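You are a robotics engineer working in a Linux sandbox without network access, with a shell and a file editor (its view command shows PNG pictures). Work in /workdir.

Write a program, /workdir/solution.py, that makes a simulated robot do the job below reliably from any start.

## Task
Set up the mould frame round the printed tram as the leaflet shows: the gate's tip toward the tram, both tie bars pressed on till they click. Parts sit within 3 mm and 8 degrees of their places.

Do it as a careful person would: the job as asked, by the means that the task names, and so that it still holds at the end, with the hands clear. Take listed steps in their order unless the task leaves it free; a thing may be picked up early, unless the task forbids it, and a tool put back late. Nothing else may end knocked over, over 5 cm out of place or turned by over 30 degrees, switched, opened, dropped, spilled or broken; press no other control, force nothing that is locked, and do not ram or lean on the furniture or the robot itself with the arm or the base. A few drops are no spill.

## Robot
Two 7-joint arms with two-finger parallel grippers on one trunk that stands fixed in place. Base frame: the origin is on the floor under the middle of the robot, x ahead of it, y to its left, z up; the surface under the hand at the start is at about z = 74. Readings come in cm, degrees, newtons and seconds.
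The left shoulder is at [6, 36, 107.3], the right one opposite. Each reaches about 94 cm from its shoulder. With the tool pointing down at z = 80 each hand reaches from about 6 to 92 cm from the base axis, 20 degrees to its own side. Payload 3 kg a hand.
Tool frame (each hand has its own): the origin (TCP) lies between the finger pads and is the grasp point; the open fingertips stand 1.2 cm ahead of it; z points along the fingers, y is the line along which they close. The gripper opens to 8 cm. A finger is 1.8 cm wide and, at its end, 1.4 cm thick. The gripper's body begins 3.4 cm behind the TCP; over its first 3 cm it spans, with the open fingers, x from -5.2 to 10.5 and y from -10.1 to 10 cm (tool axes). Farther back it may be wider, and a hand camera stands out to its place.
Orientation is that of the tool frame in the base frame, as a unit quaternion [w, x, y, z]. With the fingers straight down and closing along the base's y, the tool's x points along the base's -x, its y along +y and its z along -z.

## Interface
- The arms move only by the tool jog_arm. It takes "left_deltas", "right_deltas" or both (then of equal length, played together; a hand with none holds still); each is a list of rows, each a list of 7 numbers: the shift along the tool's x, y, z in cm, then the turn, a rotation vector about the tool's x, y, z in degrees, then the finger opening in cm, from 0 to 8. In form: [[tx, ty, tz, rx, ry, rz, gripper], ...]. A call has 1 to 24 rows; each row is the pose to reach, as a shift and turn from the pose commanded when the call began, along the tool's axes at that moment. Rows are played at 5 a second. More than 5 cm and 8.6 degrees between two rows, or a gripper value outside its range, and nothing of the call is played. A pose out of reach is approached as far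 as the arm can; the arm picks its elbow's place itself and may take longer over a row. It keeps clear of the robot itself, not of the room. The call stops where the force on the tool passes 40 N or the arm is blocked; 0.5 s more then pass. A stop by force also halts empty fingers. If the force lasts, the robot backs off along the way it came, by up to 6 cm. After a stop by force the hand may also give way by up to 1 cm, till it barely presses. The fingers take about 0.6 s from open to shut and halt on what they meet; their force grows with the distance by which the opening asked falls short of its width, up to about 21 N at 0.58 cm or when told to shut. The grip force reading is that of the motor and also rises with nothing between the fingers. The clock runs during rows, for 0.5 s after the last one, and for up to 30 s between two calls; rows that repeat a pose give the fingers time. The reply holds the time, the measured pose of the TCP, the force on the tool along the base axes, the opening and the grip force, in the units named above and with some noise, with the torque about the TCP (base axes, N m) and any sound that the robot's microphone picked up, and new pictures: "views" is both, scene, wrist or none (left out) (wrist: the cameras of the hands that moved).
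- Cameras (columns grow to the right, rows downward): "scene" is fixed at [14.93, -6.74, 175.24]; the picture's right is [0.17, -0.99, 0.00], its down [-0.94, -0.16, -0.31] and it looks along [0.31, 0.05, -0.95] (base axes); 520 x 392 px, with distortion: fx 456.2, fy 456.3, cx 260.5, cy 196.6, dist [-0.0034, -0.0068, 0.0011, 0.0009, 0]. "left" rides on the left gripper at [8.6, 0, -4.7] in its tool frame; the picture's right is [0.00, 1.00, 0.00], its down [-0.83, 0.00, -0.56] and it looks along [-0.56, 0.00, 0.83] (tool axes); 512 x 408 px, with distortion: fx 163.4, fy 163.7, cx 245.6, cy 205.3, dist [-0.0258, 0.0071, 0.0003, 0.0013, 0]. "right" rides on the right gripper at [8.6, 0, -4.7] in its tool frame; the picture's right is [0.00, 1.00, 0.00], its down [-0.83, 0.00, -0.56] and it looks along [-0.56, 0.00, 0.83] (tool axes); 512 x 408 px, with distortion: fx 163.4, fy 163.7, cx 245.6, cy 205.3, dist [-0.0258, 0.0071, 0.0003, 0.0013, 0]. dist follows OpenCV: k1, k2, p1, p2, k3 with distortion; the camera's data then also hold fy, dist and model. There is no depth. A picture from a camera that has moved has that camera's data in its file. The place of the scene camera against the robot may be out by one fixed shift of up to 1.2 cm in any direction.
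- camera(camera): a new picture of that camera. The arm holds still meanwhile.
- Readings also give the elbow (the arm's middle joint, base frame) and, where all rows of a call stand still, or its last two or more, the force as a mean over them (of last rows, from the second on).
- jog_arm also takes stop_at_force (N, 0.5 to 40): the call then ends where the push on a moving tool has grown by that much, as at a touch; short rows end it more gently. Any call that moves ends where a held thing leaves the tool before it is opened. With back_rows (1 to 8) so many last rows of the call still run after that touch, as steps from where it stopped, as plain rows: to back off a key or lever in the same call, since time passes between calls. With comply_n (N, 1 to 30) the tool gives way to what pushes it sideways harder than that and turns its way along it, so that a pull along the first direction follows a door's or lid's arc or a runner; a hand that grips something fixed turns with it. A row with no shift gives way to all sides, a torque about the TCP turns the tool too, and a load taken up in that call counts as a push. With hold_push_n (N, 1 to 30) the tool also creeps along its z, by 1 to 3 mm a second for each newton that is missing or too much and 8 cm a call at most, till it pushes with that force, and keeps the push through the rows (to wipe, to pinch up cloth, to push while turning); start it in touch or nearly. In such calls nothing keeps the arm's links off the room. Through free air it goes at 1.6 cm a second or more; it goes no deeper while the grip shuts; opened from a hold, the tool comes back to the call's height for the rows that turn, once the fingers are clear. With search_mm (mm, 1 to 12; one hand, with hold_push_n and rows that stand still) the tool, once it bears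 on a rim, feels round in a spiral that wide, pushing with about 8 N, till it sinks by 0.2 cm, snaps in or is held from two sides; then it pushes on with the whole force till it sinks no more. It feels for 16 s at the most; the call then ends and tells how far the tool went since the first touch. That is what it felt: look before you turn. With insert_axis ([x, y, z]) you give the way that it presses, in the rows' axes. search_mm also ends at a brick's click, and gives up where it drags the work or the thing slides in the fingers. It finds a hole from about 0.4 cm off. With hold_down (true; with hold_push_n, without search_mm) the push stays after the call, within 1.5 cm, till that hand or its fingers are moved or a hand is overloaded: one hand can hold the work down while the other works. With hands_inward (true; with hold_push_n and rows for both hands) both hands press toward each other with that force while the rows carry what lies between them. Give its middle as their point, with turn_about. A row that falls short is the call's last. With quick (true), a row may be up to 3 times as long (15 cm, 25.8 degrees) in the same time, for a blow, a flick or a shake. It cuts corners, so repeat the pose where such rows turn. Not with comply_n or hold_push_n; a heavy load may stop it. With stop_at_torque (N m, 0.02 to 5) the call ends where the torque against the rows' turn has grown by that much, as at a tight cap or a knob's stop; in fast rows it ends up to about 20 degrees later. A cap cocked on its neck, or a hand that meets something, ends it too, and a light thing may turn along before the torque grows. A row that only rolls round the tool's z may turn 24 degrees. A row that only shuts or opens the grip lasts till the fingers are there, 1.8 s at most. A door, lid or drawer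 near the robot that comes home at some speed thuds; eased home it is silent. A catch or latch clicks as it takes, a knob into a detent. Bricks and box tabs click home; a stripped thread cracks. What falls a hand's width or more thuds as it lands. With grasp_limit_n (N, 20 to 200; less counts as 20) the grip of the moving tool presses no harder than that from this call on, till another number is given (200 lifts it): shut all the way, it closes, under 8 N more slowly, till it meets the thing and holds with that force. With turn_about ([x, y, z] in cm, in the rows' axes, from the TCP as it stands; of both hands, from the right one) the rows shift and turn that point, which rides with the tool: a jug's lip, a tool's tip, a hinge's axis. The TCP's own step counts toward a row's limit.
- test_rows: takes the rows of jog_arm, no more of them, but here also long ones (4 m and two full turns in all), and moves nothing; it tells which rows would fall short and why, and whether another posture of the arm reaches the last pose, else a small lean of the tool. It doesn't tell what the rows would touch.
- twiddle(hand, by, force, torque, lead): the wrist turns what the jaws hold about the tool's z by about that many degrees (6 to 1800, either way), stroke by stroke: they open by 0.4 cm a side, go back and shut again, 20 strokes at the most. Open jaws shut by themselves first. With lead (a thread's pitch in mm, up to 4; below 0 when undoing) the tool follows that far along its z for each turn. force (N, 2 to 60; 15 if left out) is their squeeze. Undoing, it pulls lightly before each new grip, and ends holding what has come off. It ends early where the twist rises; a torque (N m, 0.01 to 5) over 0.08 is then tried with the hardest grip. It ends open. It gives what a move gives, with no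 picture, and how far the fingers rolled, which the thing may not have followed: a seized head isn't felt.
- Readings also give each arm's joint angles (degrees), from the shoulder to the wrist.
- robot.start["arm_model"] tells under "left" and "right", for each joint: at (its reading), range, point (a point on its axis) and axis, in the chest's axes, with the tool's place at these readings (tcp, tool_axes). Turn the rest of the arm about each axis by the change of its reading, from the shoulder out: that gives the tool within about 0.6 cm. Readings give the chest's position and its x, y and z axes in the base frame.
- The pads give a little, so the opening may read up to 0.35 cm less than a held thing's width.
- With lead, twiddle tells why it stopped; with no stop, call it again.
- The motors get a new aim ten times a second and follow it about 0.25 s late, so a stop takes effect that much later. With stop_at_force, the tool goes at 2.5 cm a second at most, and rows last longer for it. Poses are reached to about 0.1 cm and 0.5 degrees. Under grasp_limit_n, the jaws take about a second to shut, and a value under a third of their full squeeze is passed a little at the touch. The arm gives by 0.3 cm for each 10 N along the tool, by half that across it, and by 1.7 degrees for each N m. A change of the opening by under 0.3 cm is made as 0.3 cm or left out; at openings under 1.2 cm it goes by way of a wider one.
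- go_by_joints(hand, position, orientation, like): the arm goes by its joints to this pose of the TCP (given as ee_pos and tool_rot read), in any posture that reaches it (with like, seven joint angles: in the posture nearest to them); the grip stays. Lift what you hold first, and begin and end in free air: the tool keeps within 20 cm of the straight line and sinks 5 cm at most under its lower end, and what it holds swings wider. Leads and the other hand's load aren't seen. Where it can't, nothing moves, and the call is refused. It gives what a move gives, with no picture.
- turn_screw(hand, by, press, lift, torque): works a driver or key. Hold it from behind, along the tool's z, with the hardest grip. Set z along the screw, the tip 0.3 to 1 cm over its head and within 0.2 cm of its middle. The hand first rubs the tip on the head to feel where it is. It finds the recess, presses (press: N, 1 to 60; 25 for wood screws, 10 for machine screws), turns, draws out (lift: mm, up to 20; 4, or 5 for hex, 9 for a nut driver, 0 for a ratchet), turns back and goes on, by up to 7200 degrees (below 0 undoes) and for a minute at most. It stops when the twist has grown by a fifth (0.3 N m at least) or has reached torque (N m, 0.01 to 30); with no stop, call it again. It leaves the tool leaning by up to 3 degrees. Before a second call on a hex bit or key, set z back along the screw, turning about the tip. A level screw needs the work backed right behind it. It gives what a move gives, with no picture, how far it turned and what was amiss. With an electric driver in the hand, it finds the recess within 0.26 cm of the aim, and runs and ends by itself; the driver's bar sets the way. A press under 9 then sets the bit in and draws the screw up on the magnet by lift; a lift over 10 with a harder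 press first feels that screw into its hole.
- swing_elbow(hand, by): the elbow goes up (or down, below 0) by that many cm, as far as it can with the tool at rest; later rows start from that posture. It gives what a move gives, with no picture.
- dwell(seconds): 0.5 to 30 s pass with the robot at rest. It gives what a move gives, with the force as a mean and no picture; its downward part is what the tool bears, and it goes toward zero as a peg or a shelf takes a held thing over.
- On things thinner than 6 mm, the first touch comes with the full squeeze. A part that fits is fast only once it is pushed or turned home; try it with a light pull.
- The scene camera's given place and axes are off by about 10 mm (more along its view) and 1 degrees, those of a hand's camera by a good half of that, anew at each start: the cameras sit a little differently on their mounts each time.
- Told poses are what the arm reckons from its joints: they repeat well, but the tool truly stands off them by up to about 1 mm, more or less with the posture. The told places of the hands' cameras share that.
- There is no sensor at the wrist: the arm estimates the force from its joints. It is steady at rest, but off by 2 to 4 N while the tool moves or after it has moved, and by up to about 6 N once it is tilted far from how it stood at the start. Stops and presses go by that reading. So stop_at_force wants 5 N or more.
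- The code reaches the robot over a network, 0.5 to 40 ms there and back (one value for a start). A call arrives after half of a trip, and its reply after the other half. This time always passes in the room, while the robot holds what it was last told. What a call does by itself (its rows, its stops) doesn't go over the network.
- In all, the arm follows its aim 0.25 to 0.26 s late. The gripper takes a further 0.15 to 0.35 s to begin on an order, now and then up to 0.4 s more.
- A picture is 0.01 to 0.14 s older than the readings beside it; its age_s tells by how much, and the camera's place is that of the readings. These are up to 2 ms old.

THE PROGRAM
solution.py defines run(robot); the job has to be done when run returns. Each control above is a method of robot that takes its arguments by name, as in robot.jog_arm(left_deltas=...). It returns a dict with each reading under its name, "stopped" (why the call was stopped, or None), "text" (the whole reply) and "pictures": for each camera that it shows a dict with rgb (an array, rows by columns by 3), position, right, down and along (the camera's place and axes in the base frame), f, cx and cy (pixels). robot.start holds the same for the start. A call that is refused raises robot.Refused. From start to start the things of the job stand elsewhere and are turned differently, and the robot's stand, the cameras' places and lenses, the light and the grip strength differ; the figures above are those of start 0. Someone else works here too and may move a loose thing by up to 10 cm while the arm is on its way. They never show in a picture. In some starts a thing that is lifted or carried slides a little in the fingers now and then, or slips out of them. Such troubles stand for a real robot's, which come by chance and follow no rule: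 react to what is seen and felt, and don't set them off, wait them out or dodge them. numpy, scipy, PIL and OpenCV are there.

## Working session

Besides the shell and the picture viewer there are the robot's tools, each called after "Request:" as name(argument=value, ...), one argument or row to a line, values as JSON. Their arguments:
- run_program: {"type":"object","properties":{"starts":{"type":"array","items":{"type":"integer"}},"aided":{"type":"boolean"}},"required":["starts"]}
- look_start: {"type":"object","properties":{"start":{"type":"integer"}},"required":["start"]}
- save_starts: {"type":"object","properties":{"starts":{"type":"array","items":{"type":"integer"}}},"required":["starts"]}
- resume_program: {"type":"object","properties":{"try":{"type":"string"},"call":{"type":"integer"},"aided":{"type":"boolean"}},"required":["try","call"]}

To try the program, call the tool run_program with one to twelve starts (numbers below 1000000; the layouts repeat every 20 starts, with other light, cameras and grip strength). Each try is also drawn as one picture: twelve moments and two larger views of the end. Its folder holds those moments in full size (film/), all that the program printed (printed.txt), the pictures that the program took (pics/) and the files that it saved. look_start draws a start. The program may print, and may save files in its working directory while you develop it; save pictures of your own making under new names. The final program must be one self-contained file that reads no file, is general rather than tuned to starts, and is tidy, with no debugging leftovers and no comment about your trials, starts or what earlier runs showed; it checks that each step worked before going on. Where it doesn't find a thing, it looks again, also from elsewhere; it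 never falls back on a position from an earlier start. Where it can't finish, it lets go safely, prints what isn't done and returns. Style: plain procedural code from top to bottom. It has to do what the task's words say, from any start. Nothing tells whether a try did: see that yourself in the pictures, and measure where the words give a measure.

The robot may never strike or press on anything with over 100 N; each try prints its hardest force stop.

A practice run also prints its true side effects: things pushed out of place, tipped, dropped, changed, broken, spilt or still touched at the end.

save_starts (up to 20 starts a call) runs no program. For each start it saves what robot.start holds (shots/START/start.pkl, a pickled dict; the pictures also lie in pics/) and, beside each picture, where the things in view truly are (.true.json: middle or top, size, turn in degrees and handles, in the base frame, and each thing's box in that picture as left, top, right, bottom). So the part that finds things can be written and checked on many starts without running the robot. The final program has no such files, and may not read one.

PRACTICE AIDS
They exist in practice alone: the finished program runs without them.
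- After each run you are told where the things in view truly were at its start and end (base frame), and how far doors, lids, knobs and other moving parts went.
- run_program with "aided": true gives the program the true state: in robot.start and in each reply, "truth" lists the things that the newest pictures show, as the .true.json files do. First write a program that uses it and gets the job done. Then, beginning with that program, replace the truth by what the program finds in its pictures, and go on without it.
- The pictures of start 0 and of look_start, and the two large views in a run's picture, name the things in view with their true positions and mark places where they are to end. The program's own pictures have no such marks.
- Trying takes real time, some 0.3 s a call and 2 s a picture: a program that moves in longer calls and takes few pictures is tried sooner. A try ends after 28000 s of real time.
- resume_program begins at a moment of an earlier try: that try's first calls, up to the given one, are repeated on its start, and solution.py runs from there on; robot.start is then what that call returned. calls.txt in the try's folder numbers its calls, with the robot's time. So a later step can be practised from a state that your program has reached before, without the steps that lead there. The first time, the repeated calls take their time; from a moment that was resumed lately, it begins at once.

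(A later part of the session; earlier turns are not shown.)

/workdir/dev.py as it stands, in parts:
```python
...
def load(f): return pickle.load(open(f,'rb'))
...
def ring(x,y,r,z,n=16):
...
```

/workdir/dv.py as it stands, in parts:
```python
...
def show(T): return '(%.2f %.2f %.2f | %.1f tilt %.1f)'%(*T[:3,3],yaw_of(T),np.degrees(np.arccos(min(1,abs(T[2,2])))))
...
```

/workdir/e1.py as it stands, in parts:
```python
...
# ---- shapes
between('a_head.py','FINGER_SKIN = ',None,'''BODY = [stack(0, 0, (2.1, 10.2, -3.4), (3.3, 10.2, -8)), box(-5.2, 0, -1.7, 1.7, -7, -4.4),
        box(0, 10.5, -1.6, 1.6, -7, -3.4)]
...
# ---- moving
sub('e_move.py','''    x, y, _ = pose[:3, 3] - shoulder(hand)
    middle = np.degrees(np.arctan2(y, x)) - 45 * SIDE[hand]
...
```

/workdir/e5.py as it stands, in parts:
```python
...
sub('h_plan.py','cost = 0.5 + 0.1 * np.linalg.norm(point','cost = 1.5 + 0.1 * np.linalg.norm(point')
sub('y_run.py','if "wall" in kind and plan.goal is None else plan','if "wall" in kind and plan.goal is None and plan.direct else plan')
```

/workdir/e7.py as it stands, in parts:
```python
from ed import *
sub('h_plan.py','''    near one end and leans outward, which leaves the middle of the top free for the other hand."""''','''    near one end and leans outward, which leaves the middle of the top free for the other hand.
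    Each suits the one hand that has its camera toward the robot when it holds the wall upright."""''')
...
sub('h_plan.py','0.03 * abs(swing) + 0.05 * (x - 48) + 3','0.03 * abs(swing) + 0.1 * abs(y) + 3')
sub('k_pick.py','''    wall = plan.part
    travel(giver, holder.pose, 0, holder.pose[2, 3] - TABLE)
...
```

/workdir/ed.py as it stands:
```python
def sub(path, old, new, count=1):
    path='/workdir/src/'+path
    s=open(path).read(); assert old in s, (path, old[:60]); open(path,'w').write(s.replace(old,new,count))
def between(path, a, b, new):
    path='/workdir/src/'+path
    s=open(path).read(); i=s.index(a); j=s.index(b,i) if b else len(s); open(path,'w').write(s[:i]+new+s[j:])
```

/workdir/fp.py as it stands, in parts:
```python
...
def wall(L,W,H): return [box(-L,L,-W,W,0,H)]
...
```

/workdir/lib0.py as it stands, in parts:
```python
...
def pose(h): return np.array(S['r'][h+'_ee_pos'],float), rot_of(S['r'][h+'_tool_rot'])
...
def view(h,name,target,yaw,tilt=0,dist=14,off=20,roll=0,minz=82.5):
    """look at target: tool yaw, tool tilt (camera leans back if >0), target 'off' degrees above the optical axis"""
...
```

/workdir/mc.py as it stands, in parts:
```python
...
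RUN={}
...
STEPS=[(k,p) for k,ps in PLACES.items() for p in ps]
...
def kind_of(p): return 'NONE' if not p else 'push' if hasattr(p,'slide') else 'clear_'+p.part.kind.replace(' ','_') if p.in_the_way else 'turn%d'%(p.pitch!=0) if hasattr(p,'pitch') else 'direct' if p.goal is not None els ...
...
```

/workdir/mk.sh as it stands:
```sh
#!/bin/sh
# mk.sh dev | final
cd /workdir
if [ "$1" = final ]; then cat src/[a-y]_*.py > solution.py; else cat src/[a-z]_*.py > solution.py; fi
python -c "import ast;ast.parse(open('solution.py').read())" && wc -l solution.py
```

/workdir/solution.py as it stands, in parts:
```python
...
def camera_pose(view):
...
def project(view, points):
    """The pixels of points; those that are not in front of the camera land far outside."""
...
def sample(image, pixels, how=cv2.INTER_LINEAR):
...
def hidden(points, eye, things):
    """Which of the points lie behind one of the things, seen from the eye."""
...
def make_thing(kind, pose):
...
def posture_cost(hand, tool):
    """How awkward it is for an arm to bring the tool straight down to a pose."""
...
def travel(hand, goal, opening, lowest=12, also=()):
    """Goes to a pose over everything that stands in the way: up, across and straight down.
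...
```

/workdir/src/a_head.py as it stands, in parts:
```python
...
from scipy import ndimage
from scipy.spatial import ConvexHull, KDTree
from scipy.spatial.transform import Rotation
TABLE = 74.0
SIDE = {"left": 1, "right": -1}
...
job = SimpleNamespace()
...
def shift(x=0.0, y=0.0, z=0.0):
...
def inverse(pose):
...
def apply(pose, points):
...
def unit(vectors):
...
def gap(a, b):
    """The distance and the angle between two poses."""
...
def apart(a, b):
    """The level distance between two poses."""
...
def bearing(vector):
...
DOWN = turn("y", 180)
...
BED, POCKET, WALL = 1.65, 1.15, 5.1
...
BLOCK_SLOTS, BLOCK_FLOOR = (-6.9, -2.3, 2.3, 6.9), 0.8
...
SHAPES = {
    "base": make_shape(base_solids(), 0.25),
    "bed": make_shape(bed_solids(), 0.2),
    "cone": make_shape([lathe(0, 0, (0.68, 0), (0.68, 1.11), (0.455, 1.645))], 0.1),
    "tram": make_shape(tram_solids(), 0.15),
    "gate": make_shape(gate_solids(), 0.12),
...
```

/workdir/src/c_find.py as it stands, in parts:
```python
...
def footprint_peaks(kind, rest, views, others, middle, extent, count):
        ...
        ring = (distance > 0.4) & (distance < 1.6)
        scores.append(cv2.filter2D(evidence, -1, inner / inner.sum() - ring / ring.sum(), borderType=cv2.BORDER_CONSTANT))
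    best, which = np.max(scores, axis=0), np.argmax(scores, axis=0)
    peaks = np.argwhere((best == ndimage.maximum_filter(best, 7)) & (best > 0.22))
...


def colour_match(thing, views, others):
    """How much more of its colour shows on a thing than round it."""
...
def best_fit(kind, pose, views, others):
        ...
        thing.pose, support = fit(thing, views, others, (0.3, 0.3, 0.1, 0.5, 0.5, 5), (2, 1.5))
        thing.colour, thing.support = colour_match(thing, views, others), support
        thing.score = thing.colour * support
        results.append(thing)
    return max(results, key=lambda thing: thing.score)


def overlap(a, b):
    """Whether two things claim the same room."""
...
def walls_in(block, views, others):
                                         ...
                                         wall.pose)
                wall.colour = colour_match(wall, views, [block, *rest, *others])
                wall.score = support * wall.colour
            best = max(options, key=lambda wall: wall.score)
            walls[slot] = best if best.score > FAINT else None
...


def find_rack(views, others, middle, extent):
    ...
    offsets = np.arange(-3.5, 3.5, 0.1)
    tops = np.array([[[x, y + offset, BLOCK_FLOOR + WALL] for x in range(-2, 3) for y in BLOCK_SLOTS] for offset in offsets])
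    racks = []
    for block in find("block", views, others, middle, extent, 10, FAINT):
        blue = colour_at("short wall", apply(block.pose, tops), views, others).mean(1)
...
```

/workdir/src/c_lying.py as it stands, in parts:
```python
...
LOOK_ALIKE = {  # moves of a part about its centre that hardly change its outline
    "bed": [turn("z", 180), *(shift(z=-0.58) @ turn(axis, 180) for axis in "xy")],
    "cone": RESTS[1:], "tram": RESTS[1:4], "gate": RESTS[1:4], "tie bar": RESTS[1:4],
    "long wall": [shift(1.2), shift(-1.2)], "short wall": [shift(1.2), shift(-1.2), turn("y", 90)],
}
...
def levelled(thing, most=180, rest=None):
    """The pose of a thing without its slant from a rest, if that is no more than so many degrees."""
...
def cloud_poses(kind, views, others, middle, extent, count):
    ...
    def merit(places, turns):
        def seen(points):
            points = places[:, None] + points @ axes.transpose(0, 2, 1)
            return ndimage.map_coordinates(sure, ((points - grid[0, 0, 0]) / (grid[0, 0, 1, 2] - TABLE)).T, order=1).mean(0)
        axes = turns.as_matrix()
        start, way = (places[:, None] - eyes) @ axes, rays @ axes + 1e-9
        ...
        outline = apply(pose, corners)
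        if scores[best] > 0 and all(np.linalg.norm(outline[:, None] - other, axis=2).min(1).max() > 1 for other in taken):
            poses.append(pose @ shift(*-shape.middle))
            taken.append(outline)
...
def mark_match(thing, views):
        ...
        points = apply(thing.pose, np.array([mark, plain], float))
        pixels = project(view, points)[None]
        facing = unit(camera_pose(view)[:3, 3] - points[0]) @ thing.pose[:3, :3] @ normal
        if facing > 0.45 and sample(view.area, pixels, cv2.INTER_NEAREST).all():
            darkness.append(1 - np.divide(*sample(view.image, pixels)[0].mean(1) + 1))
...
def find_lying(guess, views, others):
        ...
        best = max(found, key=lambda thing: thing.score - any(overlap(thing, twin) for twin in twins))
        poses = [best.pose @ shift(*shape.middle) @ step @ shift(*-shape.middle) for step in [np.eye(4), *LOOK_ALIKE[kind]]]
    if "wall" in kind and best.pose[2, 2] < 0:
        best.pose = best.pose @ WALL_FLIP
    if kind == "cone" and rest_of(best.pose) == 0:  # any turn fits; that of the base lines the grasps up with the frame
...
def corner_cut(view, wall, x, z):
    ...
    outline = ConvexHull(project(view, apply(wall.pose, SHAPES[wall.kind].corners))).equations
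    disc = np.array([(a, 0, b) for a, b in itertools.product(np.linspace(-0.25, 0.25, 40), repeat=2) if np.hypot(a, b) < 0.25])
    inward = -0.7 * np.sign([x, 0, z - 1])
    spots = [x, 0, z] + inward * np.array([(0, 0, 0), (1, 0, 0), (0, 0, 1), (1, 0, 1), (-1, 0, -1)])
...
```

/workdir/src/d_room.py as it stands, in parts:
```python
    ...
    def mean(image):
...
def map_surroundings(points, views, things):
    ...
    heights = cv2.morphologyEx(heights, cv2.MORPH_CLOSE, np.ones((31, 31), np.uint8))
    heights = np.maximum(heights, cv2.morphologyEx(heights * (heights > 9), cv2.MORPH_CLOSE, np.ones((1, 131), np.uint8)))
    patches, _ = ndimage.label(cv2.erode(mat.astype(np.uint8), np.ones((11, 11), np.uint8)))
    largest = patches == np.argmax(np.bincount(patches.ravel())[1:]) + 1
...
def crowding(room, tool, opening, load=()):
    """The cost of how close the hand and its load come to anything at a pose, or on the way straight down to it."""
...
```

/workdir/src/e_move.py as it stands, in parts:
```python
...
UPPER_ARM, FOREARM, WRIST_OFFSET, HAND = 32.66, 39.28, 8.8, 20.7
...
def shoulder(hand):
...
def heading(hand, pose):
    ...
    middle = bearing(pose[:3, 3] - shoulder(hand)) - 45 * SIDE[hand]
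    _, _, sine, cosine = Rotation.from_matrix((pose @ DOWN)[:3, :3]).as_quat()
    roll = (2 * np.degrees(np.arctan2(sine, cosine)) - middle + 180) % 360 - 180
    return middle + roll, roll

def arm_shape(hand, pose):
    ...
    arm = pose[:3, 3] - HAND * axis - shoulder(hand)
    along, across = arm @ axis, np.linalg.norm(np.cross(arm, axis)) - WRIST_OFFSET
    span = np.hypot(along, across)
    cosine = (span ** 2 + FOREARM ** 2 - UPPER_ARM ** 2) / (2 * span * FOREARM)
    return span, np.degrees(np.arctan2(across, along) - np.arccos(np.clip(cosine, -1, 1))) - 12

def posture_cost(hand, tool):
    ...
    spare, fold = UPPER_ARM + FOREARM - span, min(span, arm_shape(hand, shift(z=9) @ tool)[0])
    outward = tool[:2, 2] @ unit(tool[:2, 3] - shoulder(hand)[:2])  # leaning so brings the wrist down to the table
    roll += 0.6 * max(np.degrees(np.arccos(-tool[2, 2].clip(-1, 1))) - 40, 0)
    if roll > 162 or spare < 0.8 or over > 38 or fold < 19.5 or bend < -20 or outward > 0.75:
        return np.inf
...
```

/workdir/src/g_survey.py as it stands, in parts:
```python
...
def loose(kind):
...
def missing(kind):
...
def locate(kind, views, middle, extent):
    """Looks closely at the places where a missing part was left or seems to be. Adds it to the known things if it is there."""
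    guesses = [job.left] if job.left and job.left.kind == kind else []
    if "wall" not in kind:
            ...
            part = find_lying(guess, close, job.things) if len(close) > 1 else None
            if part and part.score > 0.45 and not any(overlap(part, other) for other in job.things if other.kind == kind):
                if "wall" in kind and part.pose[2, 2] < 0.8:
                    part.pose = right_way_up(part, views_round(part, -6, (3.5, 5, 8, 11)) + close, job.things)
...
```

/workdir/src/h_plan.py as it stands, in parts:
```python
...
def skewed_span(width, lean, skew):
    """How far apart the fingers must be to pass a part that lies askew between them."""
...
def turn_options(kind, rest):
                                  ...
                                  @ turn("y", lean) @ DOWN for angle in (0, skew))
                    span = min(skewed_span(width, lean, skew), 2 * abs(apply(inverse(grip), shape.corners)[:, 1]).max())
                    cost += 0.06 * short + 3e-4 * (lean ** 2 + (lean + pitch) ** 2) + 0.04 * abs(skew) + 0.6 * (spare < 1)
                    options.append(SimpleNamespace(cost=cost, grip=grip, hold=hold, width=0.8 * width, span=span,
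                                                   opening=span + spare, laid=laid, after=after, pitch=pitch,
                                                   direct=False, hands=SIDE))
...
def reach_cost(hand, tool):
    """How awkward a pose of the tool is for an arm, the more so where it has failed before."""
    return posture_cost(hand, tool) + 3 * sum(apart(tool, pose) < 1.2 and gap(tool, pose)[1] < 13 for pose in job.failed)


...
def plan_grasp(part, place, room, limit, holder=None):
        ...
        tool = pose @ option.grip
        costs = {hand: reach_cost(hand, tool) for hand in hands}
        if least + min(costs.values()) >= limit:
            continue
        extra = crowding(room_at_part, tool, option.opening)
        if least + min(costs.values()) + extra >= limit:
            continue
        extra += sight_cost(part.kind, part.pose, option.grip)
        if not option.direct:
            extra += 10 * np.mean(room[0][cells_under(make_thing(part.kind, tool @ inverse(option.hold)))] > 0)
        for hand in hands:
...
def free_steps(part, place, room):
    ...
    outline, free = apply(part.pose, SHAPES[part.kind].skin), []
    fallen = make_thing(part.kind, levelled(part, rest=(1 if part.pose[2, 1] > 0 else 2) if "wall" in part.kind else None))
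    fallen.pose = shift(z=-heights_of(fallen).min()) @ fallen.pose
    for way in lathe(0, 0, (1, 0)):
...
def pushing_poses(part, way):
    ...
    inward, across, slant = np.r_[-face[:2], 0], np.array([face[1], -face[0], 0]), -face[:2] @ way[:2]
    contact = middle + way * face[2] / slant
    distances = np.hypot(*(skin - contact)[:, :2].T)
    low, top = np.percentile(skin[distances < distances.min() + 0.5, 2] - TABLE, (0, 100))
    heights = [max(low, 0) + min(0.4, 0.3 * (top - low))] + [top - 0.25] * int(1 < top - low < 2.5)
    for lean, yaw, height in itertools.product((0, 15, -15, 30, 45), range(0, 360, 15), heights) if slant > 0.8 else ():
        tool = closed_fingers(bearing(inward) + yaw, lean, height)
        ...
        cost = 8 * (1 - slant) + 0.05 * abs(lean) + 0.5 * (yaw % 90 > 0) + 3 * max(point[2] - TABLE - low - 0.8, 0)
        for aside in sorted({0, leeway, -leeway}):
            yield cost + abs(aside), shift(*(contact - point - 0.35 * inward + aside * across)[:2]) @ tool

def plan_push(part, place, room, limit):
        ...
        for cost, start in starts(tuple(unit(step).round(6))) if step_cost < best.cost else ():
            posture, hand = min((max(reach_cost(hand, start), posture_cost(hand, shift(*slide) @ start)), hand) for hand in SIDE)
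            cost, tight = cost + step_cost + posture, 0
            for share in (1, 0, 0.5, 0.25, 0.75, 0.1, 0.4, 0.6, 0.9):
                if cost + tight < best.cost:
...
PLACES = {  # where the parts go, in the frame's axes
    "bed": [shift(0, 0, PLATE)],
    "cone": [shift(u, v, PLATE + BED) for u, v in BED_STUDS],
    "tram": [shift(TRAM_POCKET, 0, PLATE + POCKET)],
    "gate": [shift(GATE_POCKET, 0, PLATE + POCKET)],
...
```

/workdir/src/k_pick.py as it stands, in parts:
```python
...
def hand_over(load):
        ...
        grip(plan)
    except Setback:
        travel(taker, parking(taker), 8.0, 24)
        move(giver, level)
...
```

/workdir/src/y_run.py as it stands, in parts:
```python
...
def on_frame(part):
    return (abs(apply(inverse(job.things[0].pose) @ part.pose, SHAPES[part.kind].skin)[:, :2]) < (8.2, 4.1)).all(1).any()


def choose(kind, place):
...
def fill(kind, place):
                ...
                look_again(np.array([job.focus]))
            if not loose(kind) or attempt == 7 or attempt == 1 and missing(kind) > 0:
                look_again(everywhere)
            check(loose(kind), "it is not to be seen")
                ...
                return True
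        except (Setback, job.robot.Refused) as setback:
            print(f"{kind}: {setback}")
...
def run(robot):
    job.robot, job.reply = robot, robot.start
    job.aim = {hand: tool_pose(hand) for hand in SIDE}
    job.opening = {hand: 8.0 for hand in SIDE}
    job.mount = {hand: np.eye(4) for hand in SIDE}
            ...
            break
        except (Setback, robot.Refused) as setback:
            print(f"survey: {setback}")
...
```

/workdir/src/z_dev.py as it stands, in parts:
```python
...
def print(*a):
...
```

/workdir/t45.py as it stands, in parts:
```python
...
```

View /workdir/v/a.png

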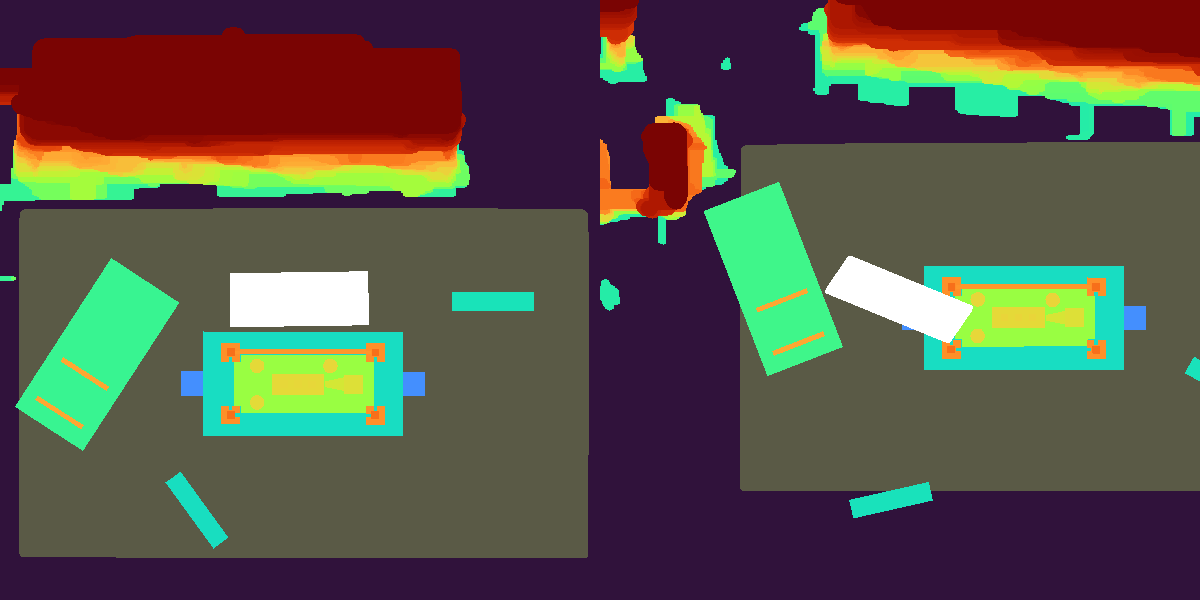

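```bash
cd /workdir && for d in runs/0[123]*; do [ -f $d/log.txt ] || continue; awk -v d=$(basename $d) '/ DROP /{drop=NR} /CHOOSE/{c=$0} /PRINT.*slipped/{ if (NR!=drop+1) {split(c,a,"CHOOSE "); print d, $1, substr(a[2],1,48); want=1} } /FIND_LYING/{ if(want){split($0,b,"FIND_LYING "); print "      ->", substr(b[2],1,100); want=0}}' $d/log.txt; done; ls -d runs/0[123]* | wc -l
```

```text
013_start23 #67 bed (66.60 -17.79 73.92|33.2 t0.3) right cost 2.
013_start30 #69 bed (66.58 -13.45 74.00|78.5 t0.2) right cost 3.
014_start52 #65 bed (59.82 -2.40 74.11|-65.7 t0.1) left cost 4.2
014_start52 #292 short wall (38.23 24.04 74.80|102.8 t0.0) left c
015_start50 #88 bed (61.12 -22.84 74.08|137.9 t0.3) right cost 0
017_start68 #66 bed (57.97 -17.63 74.00|89.4 t0.3) right cost 1.
018_start69 #66 bed (61.64 -7.69 74.13|80.6 t0.2) right cost 2.8
019_start60 #298 short wall (35.41 13.97 74.80|117.8 t0.0) right 
019_start65 #163 tram (35.22 -28.09 73.96|43.2 t0.2) left cost 1.
019_start65 #180 tram (39.05 -29.28 74.08|16.9 t0.1) right cost 0
019_start71 #377 tie bar (65.46 32.26 73.89|169.2 t0.1) left cost
022_start65 #30 tram (39.00 -29.34 76.18|-164.8 t7.7) right cost
      -> L1 v12+4 tram (38.73 -28.93 75.06) rest3 tilt 175 s0.65 TRUE [38.8, -29.0, 75.1] tilt 180 
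024_start22 #155 cone (48.70 -3.28 73.98|5.7 t0.1) right cost 0.4
      -> L2 v54+4 cone (49.15 -17.17 74.70) rest5 tilt 90 s0.80 TRUE [49.3, -17.1, 74.7] tilt 90 
031_start72 #380 tie bar (63.09 30.73 74.04|3.8 t0.2) left cost 7
      -> L1 v96+4 tie bar (62.92 31.95 74.66) rest0 tilt 0 s0.66 TRUE [63.0, 32.1, 74.6] tilt 0 3s
034_start103 #69 bed (66.52 -17.74 73.91|33.1 t0.1) right cost 2.
      -> L0 v29+4 bed (58.95 -15.06 75.22) rest3 tilt 173 s0.86 TRUE [59.0, -15.1, 75.1] tilt 173 5s
035_start120 #832 short wall (38.76 8.74 75.04|160.2 t73.3) left c
      -> L15 v233+4 short wall (39.94 10.44 75.61) rest2 tilt 75 s0.79 TRUE [39.8, 10.4, 75.5] tilt 76 3s
035_start127 #368 tram (44.71 8.61 76.25|-89.8 t0.0) left cost 1.8
      -> L7 v111+4 tram (44.64 8.47 75.15) rest3 tilt 180 s0.73 TRUE [44.7, 8.4, 75.1] tilt 180 4s
035_start127 #643 long wall (50.88 6.52 75.75|72.8 t51.0) left cos
      -> L14 v190+4 long wall (48.84 7.40 77.65) rest0 tilt 35 s0.30 TRUE [49.7, 7.5, 77.3] tilt 50 4s
91
```

```bash
cd /workdir && python - <<'E'
from ed import *
sub('y_run.py','''            if not loose(kind) or attempt == 7 or attempt == 1 and missing(kind) > 0:
''','''            if missing(kind) > 0 or attempt == 7:
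''')
sub('h_plan.py','''        for aside in sorted({0, leeway, -leeway}):
            yield cost + abs(aside), shift(''','''        wide = leeway + 0.15 * min(np.ptp(skin @ across), 6)
        for aside in sorted({0, leeway, -leeway, wide, -wide}):
            yield cost + abs(aside) + 3 * (abs(aside) == wide), shift(''')
sub('h_plan.py','itertools.product((0, 15, -15, 30, 45), range(0, 360, 15), heights)','itertools.product((0, 8, -8, 15, -15, 30, 45), range(0, 360, 15), heights)')
E
cat > t50.py <<'E'
from mc import *
for run,call in (('035_start121',560),('035_start127',786)):
    at(run,call); t=time.time(); p=choose('long wall',PLACES['long wall'][1]); print(run,kind_of(p),p and (p.cost,show(p.start),getattr(p,'slide',0)),time.time()-t)
E
python t50.py; cat mc2.sh
```

```text
035_start121 push (np.float64(8.579466072263035), '(60.28 19.00 75.69 | -179.2 tilt 30.0)', array([ 1.9, -7.1,  0. ])) 4.095322608947754
035_start127 NONE None 1.1399283409118652
#!/bin/sh
# mc2.sh "seedsA" "seedsB" [kinds]
cd /workdir; export OMP_NUM_THREADS=1 OPENBLAS_NUM_THREADS=1; A=$1; B=$2; shift; shift
timeout 560 python mc.py "$A" "$@" > mc_a.txt 2>&1 &
timeout 560 python mc.py "$B" "$@" > mc_b.txt 2>&1; wait
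```

```bash
cd /workdir && cat > t51.py <<'E'
from mc import *
import cProfile,pstats
at(*RUN[15])
for kind,place in STEPS[:-1]:
    p=choose(kind,place); p.part.pose=job.things[0].pose@place; p.part.place=place
pr=cProfile.Profile(); pr.enable(); p=choose(*STEPS[-1]); pr.disable(); print(kind_of(p),p.cost)
pstats.Stats(pr).sort_stats('cumtime').print_stats(14)
E
python t51.py | cut -c1-150 | tail -24
```

```text
push 8.597365255041552
         100168094 function calls (100159666 primitive calls) in 73.035 seconds

   Ordered by: cumulative time
   List reduced from 223 to 14 due to restriction <14>

   ncalls  tottime  percall  cumtime  percall filename:lineno(function)
        1    0.001    0.001   73.035   73.035 sol:1844(choose)
        1    0.009    0.009   71.062   71.062 sol:1543(plan_push)
      127    1.022    0.008   69.987    0.551 sol:1437(plan_grasp)
        1    0.010    0.010   68.147   68.147 sol:1490(free_steps)
   317286    3.214    0.000   59.816    0.000 sol:927(posture_cost)
   313220    0.316    0.000   59.554    0.000 sol:1391(reach_cost)
   634572    5.591    0.000   32.662    0.000 sol:917(arm_shape)
   317286    5.654    0.000   19.635    0.000 sol:909(heading)
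   141184    2.652    0.000   11.104    0.000 sol:862(crowding)
   156349    1.607    0.000    6.197    0.000 sol:864(clear)
```

```bash
cd /workdir && python - <<'E'
from ed import *
sub('e_move.py','''    _, _, sine, cosine = Rotation.from_matrix((pose @ DOWN)[:3, :3]).as_quat()
    roll = (2 * np.degrees(np.arctan2(sine, cosine)) - middle + 180) % 360 - 180
''','''    level = (pose @ DOWN)[:2, :2]
    roll = (bearing([level.trace(), level[1, 0] - level[0, 1]]) - middle + 180) % 360 - 180
''')
sub('e_move.py','''    along, across = arm @ axis, np.linalg.norm(np.cross(arm, axis)) - WRIST_OFFSET
''','''    along = arm @ axis
    across = np.linalg.norm(arm - along * axis) - WRIST_OFFSET
''')
sub('e_move.py','''np.arccos(np.clip(cosine, -1, 1))) - 12''','''np.arccos(max(min(cosine, 1), -1))) - 12''')
sub('e_move.py','''    roll += 0.6 * max(np.degrees(np.arccos(-tool[2, 2].clip(-1, 1))) - 40, 0)
''','''    roll += 0.6 * max(bearing([-tool[2, 2], np.hypot(*tool[:2, 2])]) - 40, 0)
''')
sub('e_move.py','''    outward = tool[:2, 2] @ unit(tool[:2, 3] - shoulder(hand)[:2])  # leaning so''','''    outward = tool[:2, 2] @ unit(tool[:2, 3] - shoulder(hand)[:2])  # leaning so''')
sub('h_plan.py','''        costs = {hand: reach_cost(hand, tool) for hand in hands}
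        if least + min(costs.values()) >= limit:
            continue
        extra = crowding(room_at_part, tool, option.opening)
        if least + min(costs.values()) + extra >= limit:
''','''        extra = crowding(room_at_part, tool, option.opening)
        if least + extra >= limit:
            continue
        costs = {hand: reach_cost(hand, tool) for hand in hands}
        if least + extra + min(costs.values()) >= limit:
''')
E
python t51.py | cut -c1-150 | tail -24|head -14; python - <<'E'
from dv import *
r=Rotation.random(2000,random_state=1).as_matrix(); e=0
for R in r:
    P=np.eye(4); P[:3,:3]=R
    _, _, s, c = Rotation.from_matrix((P @ DOWN)[:3, :3]).as_quat(); L=(P@DOWN)[:2,:2]
    e=max(e,abs((2*np.degrees(np.arctan2(s,c))-bearing([L.trace(),L[1,0]-L[0,1]])+180)%360-180))
print(e)
E
(python t45.py "range(0,10)" > a.txt & python t45.py "range(10,20)" > b.txt; wait; cat a.txt b.txt)
```

```text
push 8.597365255041552
         6115217 function calls (6091265 primitive calls) in 11.552 seconds

   Ordered by: cumulative time
   List reduced from 223 to 14 due to restriction <14>

   ncalls  tottime  percall  cumtime  percall filename:lineno(function)
        1    0.001    0.001   11.552   11.552 sol:1845(choose)
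        1    0.007    0.007   11.242   11.242 sol:1544(plan_push)
   160503    2.544    0.000   10.058    0.000 sol:862(crowding)
      127    0.534    0.004    9.532    0.075 sol:1438(plan_grasp)
        1    0.010    0.010    9.365    9.365 sol:1491(free_steps)
   176485    1.204    0.000    5.514    0.000 sol:864(clear)
   177723    2.043    0.000    4.052    0.000 sol:812(map_cells)
2.6716406864579767e-12
0 ['gate relay 3.2 0s', 'tie bar direct 4.9 0s']
1 []
2 ['bed direct 5.7 0s', 'tie bar relay 3.8 0s', 'tie bar direct 9.1 0s']
3 ['gate relay 5.9 0s', 'tie bar push 8.6 7s']
4 ['tie bar direct 5.9 0s', 'tie bar push 4.2 9s']
5 ['tie bar relay 6.6 0s']
6 ['gate relay 4.9 0s', 'tie bar relay 5.4 0s', 'tie bar push 5.8 7s']
7 ['bed relay 4.1 0s', 'tram relay 5.7 0s']
8 ['long wall direct 5.1 0s']
9 ['bed relay 2.5 0s', 'tie bar relay 5.4 0s']
10 ['tie bar direct 6.2 0s']
11 ['bed direct 6.7 0s', 'tram relay 3.9 0s']
12 ['bed relay 4.2 0s', 'tie bar relay 7.1 7s']
13 ['tie bar relay 4.7 0s']
14 ['gate push 6.8 5s']
15 ['cone direct 4.7 0s', 'tram relay 3.5 0s', 'tie bar push 8.6 10s']
16 []
18 ['gate relay 2.5 0s', 'tie bar push 4.5 6s']
19 []
```

```bash
cd /workdir && python - <<'E'
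import glob,numpy as np
o=[]
for d in sorted(glob.glob('runs/0[123]*')):
    try: m=np.load(d+'/maps.npz')['m']
    except Exception: continue
    if m.ndim: o.append((int(m.sum()*0.01),d[5:]))
o.sort(); print(len(o),o[:8],o[-8:])
E
./mk.sh final; python -m pyflakes solution.py 2>&1 | head; awk 'length>120{print FILENAME": "FNR": "length}' src/[a-y]*.py
```

```text
84 [(1471, '015_start41'), (1492, '011_start12'), (1524, '011_start5'), (1634, '026_start21'), (1634, '027_start21'), (1636, '024_start21'), (1640, '025_start21'), (1762, '015_start50')] [(1984, '014_start52'), (1984, '018_start61'), (1984, '033_start94'), (1988, '017_start59'), (1989, '018_start66'), (1989, '019_start64'), (1989, '025_start24'), (1989, '035_start121')]
1921 solution.py
python3.13: No module named pyflakes
src/c_find.py: 60: 122
src/c_find.py: 77: 121
src/c_find.py: 151: 125
src/c_lying.py: 97: 124
src/c_lying.py: 121: 122
src/c_lying.py: 188: 124
src/c_lying.py: 199: 127
src/d_room.py: 81: 122
src/g_survey.py: 137: 127
src/g_survey.py: 150: 122
src/h_plan.py: 134: 122
src/h_plan.py: 147: 121
src/h_plan.py: 247: 123
src/h_plan.py: 285: 127
src/h_plan.py: 294: 133
src/h_plan.py: 308: 129
src/y_run.py: 4: 121
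```

```bash
cd /workdir && python - <<'E'
from ed import *
sub('c_find.py','''        scores.append(cv2.filter2D(evidence, -1, inner / inner.sum() - ring / ring.sum(), borderType=cv2.BORDER_CONSTANT))
''','''        kernel = inner / inner.sum() - ring / ring.sum()
        scores.append(cv2.filter2D(evidence, -1, kernel, borderType=cv2.BORDER_CONSTANT))
''')
sub('c_find.py','''        pixels = project(view, points)[None]
        shown = (sample(view.area, pixels, cv2.INTER_NEAREST)[0] > 0) & ~hidden(points, camera_pose(view)[:3, 3], others)
''','''        pixels, eye = project(view, points)[None], camera_pose(view)[:3, 3]
        shown = (sample(view.area, pixels, cv2.INTER_NEAREST)[0] > 0) & ~hidden(points, eye, others)
''')
sub('c_find.py','''    tops = np.array([[[x, y + offset, BLOCK_FLOOR + WALL] for x in range(-2, 3) for y in BLOCK_SLOTS] for offset in offsets])
''','''    tops = np.array([[[x, y + offset, BLOCK_FLOOR + WALL] for x in range(-2, 3) for y in BLOCK_SLOTS]
                     for offset in offsets])
''')
sub('c_lying.py','''            points = places[:, None] + points @ axes.transpose(0, 2, 1)
            return ndimage.map_coordinates(sure, ((points - grid[0, 0, 0]) / (grid[0, 0, 1, 2] - TABLE)).T, order=1).mean(0)
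''','''            cells = (places[:, None] + points @ axes.transpose(0, 2, 1) - grid[0, 0, 0]) / (grid[0, 0, 1, 2] - TABLE)
            return ndimage.map_coordinates(sure, cells.T, order=1).mean(0)

''')
sub('c_lying.py','''        if scores[best] > 0 and all(np.linalg.norm(outline[:, None] - other, axis=2).min(1).max() > 1 for other in taken):
''','''        fresh = all(np.linalg.norm(outline[:, None] - other, axis=2).min(1).max() > 1 for other in taken)
        if fresh and scores[best] > 0:
''')
sub('c_lying.py','''        poses = [best.pose @ shift(*shape.middle) @ step @ shift(*-shape.middle) for step in [np.eye(4), *LOOK_ALIKE[kind]]]
''','''        poses = [best.pose @ shift(*shape.middle) @ step @ shift(*-shape.middle)
                 for step in [np.eye(4), *LOOK_ALIKE[kind]]]
''')
sub('c_lying.py','''    disc = np.array([(a, 0, b) for a, b in itertools.product(np.linspace(-0.25, 0.25, 40), repeat=2) if np.hypot(a, b) < 0.25])
''','''    steps = np.linspace(-0.25, 0.25, 40)
    disc = np.array([(a, 0, b) for a in steps for b in steps if np.hypot(a, b) < 0.25])
''')
sub('d_room.py','''    heights = np.maximum(heights, cv2.morphologyEx(heights * (heights > 9), cv2.MORPH_CLOSE, np.ones((1, 131), np.uint8)))
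''','''    boards = cv2.morphologyEx(heights * (heights > 9), cv2.MORPH_CLOSE, np.ones((1, 131), np.uint8))
    heights = np.maximum(heights, boards)
''')
sub('g_survey.py','''    """Looks closely at the places where a missing part was left or seems to be. Adds it to the known things if it is there."""
''','''    """Looks closely where a missing part was left or seems to be, and adds it to the known things if it is there."""
''')
sub('g_survey.py','''            if part and part.score > 0.45 and not any(overlap(part, other) for other in job.things if other.kind == kind):
''','''            twins = [thing for thing in job.things if thing.kind == kind]
            if part and part.score > 0.45 and not any(overlap(part, twin) for twin in twins):
''')
sub('h_plan.py','''                    span = min(skewed_span(width, lean, skew), 2 * abs(apply(inverse(grip), shape.corners)[:, 1]).max())
                    cost += 0.06 * short + 3e-4 * (lean ** 2 + (lean + pitch) ** 2) + 0.04 * abs(skew) + 0.6 * (spare < 1)
''','''                    span = min(skewed_span(width, lean, skew), 2 * abs(apply(inverse(grip), shape.corners)[:, 1]).max())
                    cost += 0.06 * short + 3e-4 * (lean ** 2 + (lean + pitch) ** 2)
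                    cost += 0.04 * abs(skew) + 0.6 * (spare < 1)
''')
sub('h_plan.py','''    return posture_cost(hand, tool) + 3 * sum(apart(tool, pose) < 1.2 and gap(tool, pose)[1] < 13 for pose in job.failed)
''','''    failures = sum(apart(tool, pose) < 1.2 and gap(tool, pose)[1] < 13 for pose in job.failed)
    return posture_cost(hand, tool) + 3 * failures
''')
sub('h_plan.py','''    fallen = make_thing(part.kind, levelled(part, rest=(1 if part.pose[2, 1] > 0 else 2) if "wall" in part.kind else None))
''','''    rest = (1 if part.pose[2, 1] > 0 else 2) if "wall" in part.kind else None  # a wall falls flat when it is pushed
    fallen = make_thing(part.kind, levelled(part, rest=rest))
''')
sub('h_plan.py','''    for lean, yaw, height in itertools.product((0, 8, -8, 15, -15, 30, 45), range(0, 360, 15), heights) if slant > 0.8 else ():
''','''    for lean, yaw, height in itertools.product((0, 8, -8, 15, -15, 30, 45), range(0, 360, 15), heights):
''')
sub('h_plan.py','''    contact = middle + way * face[2] / slant
''','''    if slant <= 0.8:
        return
    contact = middle + way * face[2] / slant
''')
sub('h_plan.py','''        for aside in sorted({0, leeway, -leeway, wide, -wide}):
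            yield cost + abs(aside) + 3 * (abs(aside) == wide), shift(*(contact - point - 0.35 * inward + aside * across)[:2]) @ tool
''','''        for aside in sorted({0, leeway, -leeway, wide, -wide}):
            start = shift(*(contact - point - 0.35 * inward + aside * across)[:2]) @ tool
            yield cost + abs(aside) + 3 * (abs(aside) == wide), start
''')
sub('h_plan.py','''            posture, hand = min((max(reach_cost(hand, start), posture_cost(hand, shift(*slide) @ start)), hand) for hand in SIDE)
''','''            posture, hand = min((max(reach_cost(hand, start), posture_cost(hand, shift(*slide) @ start)), hand)
                                for hand in SIDE)
''')
sub('y_run.py','''    return (abs(apply(inverse(job.things[0].pose) @ part.pose, SHAPES[part.kind].skin)[:, :2]) < (8.2, 4.1)).all(1).any()
''','''    points = apply(inverse(job.things[0].pose) @ part.pose, SHAPES[part.kind].skin)
    return (abs(points[:, :2]) < (8.2, 4.1)).all(1).any()
''')
sub('y_run.py','except (Setback, job.robot.Refused) as setback:','except job.setbacks as setback:',2)
sub('y_run.py','except (Setback, robot.Refused) as setback:','except job.setbacks as setback:')
sub('y_run.py','''    job.robot, job.reply = robot, robot.start
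''','''    job.robot, job.reply = robot, robot.start
    job.setbacks = Setback, robot.Refused, QhullError, ValueError, cv2.error  # the last three: geometry with no answer
''')
sub('a_head.py','from scipy.spatial import ConvexHull, KDTree','from scipy.spatial import ConvexHull, KDTree, QhullError')
sub('k_pick.py','''    except Setback:
        travel(taker''','''    except job.setbacks:
        travel(taker''')
E
awk 'length>120{print FILENAME": "FNR": "length}' src/[a-y]*.py; ./mk.sh final; python - <<'E'
import ast,collections,re
s=open('/workdir/solution.py').read(); t=ast.parse(s)
loads=collections.Counter(n.id for n in ast.walk(t) if isinstance(n,ast.Name) and isinstance(n.ctx,ast.Load))
for n in t.body:
    names=[n.name] if isinstance(n,(ast.FunctionDef,ast.ClassDef)) else [x.id for x in ast.walk(n) if isinstance(x,ast.Name) and isinstance(x.ctx,ast.Store)] if isinstance(n,ast.Assign) else [a.asname or a.name for a in n.names] if isinstance(n,(ast.Import,ast.ImportFrom)) else []
    for x in names:
        if not loads[x]: print('unused global',x)
for f in ast.walk(t):
    if isinstance(f,ast.FunctionDef):
        L={n.id for n in ast.walk(f) if isinstance(n,ast.Name) and isinstance(n.ctx,ast.Load)}
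        S={n.id for n in ast.walk(f) if isinstance(n,ast.Name) and isinstance(n.ctx,ast.Store)}|{a.arg for a in f.args.args}
        if S-L-{'_'}: print(f.name,S-L-{'_'})
A=collections.Counter((n.attr) for n in ast.walk(t) if isinstance(n,ast.Attribute) and isinstance(n.ctx,ast.Load))
for n in ast.walk(t):
    if isinstance(n,ast.Attribute) and isinstance(n.ctx,ast.Store) and not A[n.attr]: print('attr never read',n.attr,n.lineno)
    if isinstance(n,ast.Call) and getattr(n.func,'id','')=='SimpleNamespace':
        for k in n.keywords:
            if k.arg and not A[k.arg]: print('field never read',k.arg,n.lineno)
E
```

```text
1938 solution.py
unused global run
attr never read support 488
```

```bash
cd /workdir && python - <<'E'
from ed import *
sub('c_find.py','''        thing.colour, thing.support = colour_match(thing, views, others), support
        thing.score = thing.colour * support
''','''        thing.score = support * colour_match(thing, views, others)
''')
sub('c_find.py','''                wall.colour = colour_match(wall, views, [block, *rest, *others])
                wall.score = support * wall.colour
''','''                wall.score = support * colour_match(wall, views, [block, *rest, *others])
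''')
E
./mk.sh dev
```

```text
2043 solution.py
```

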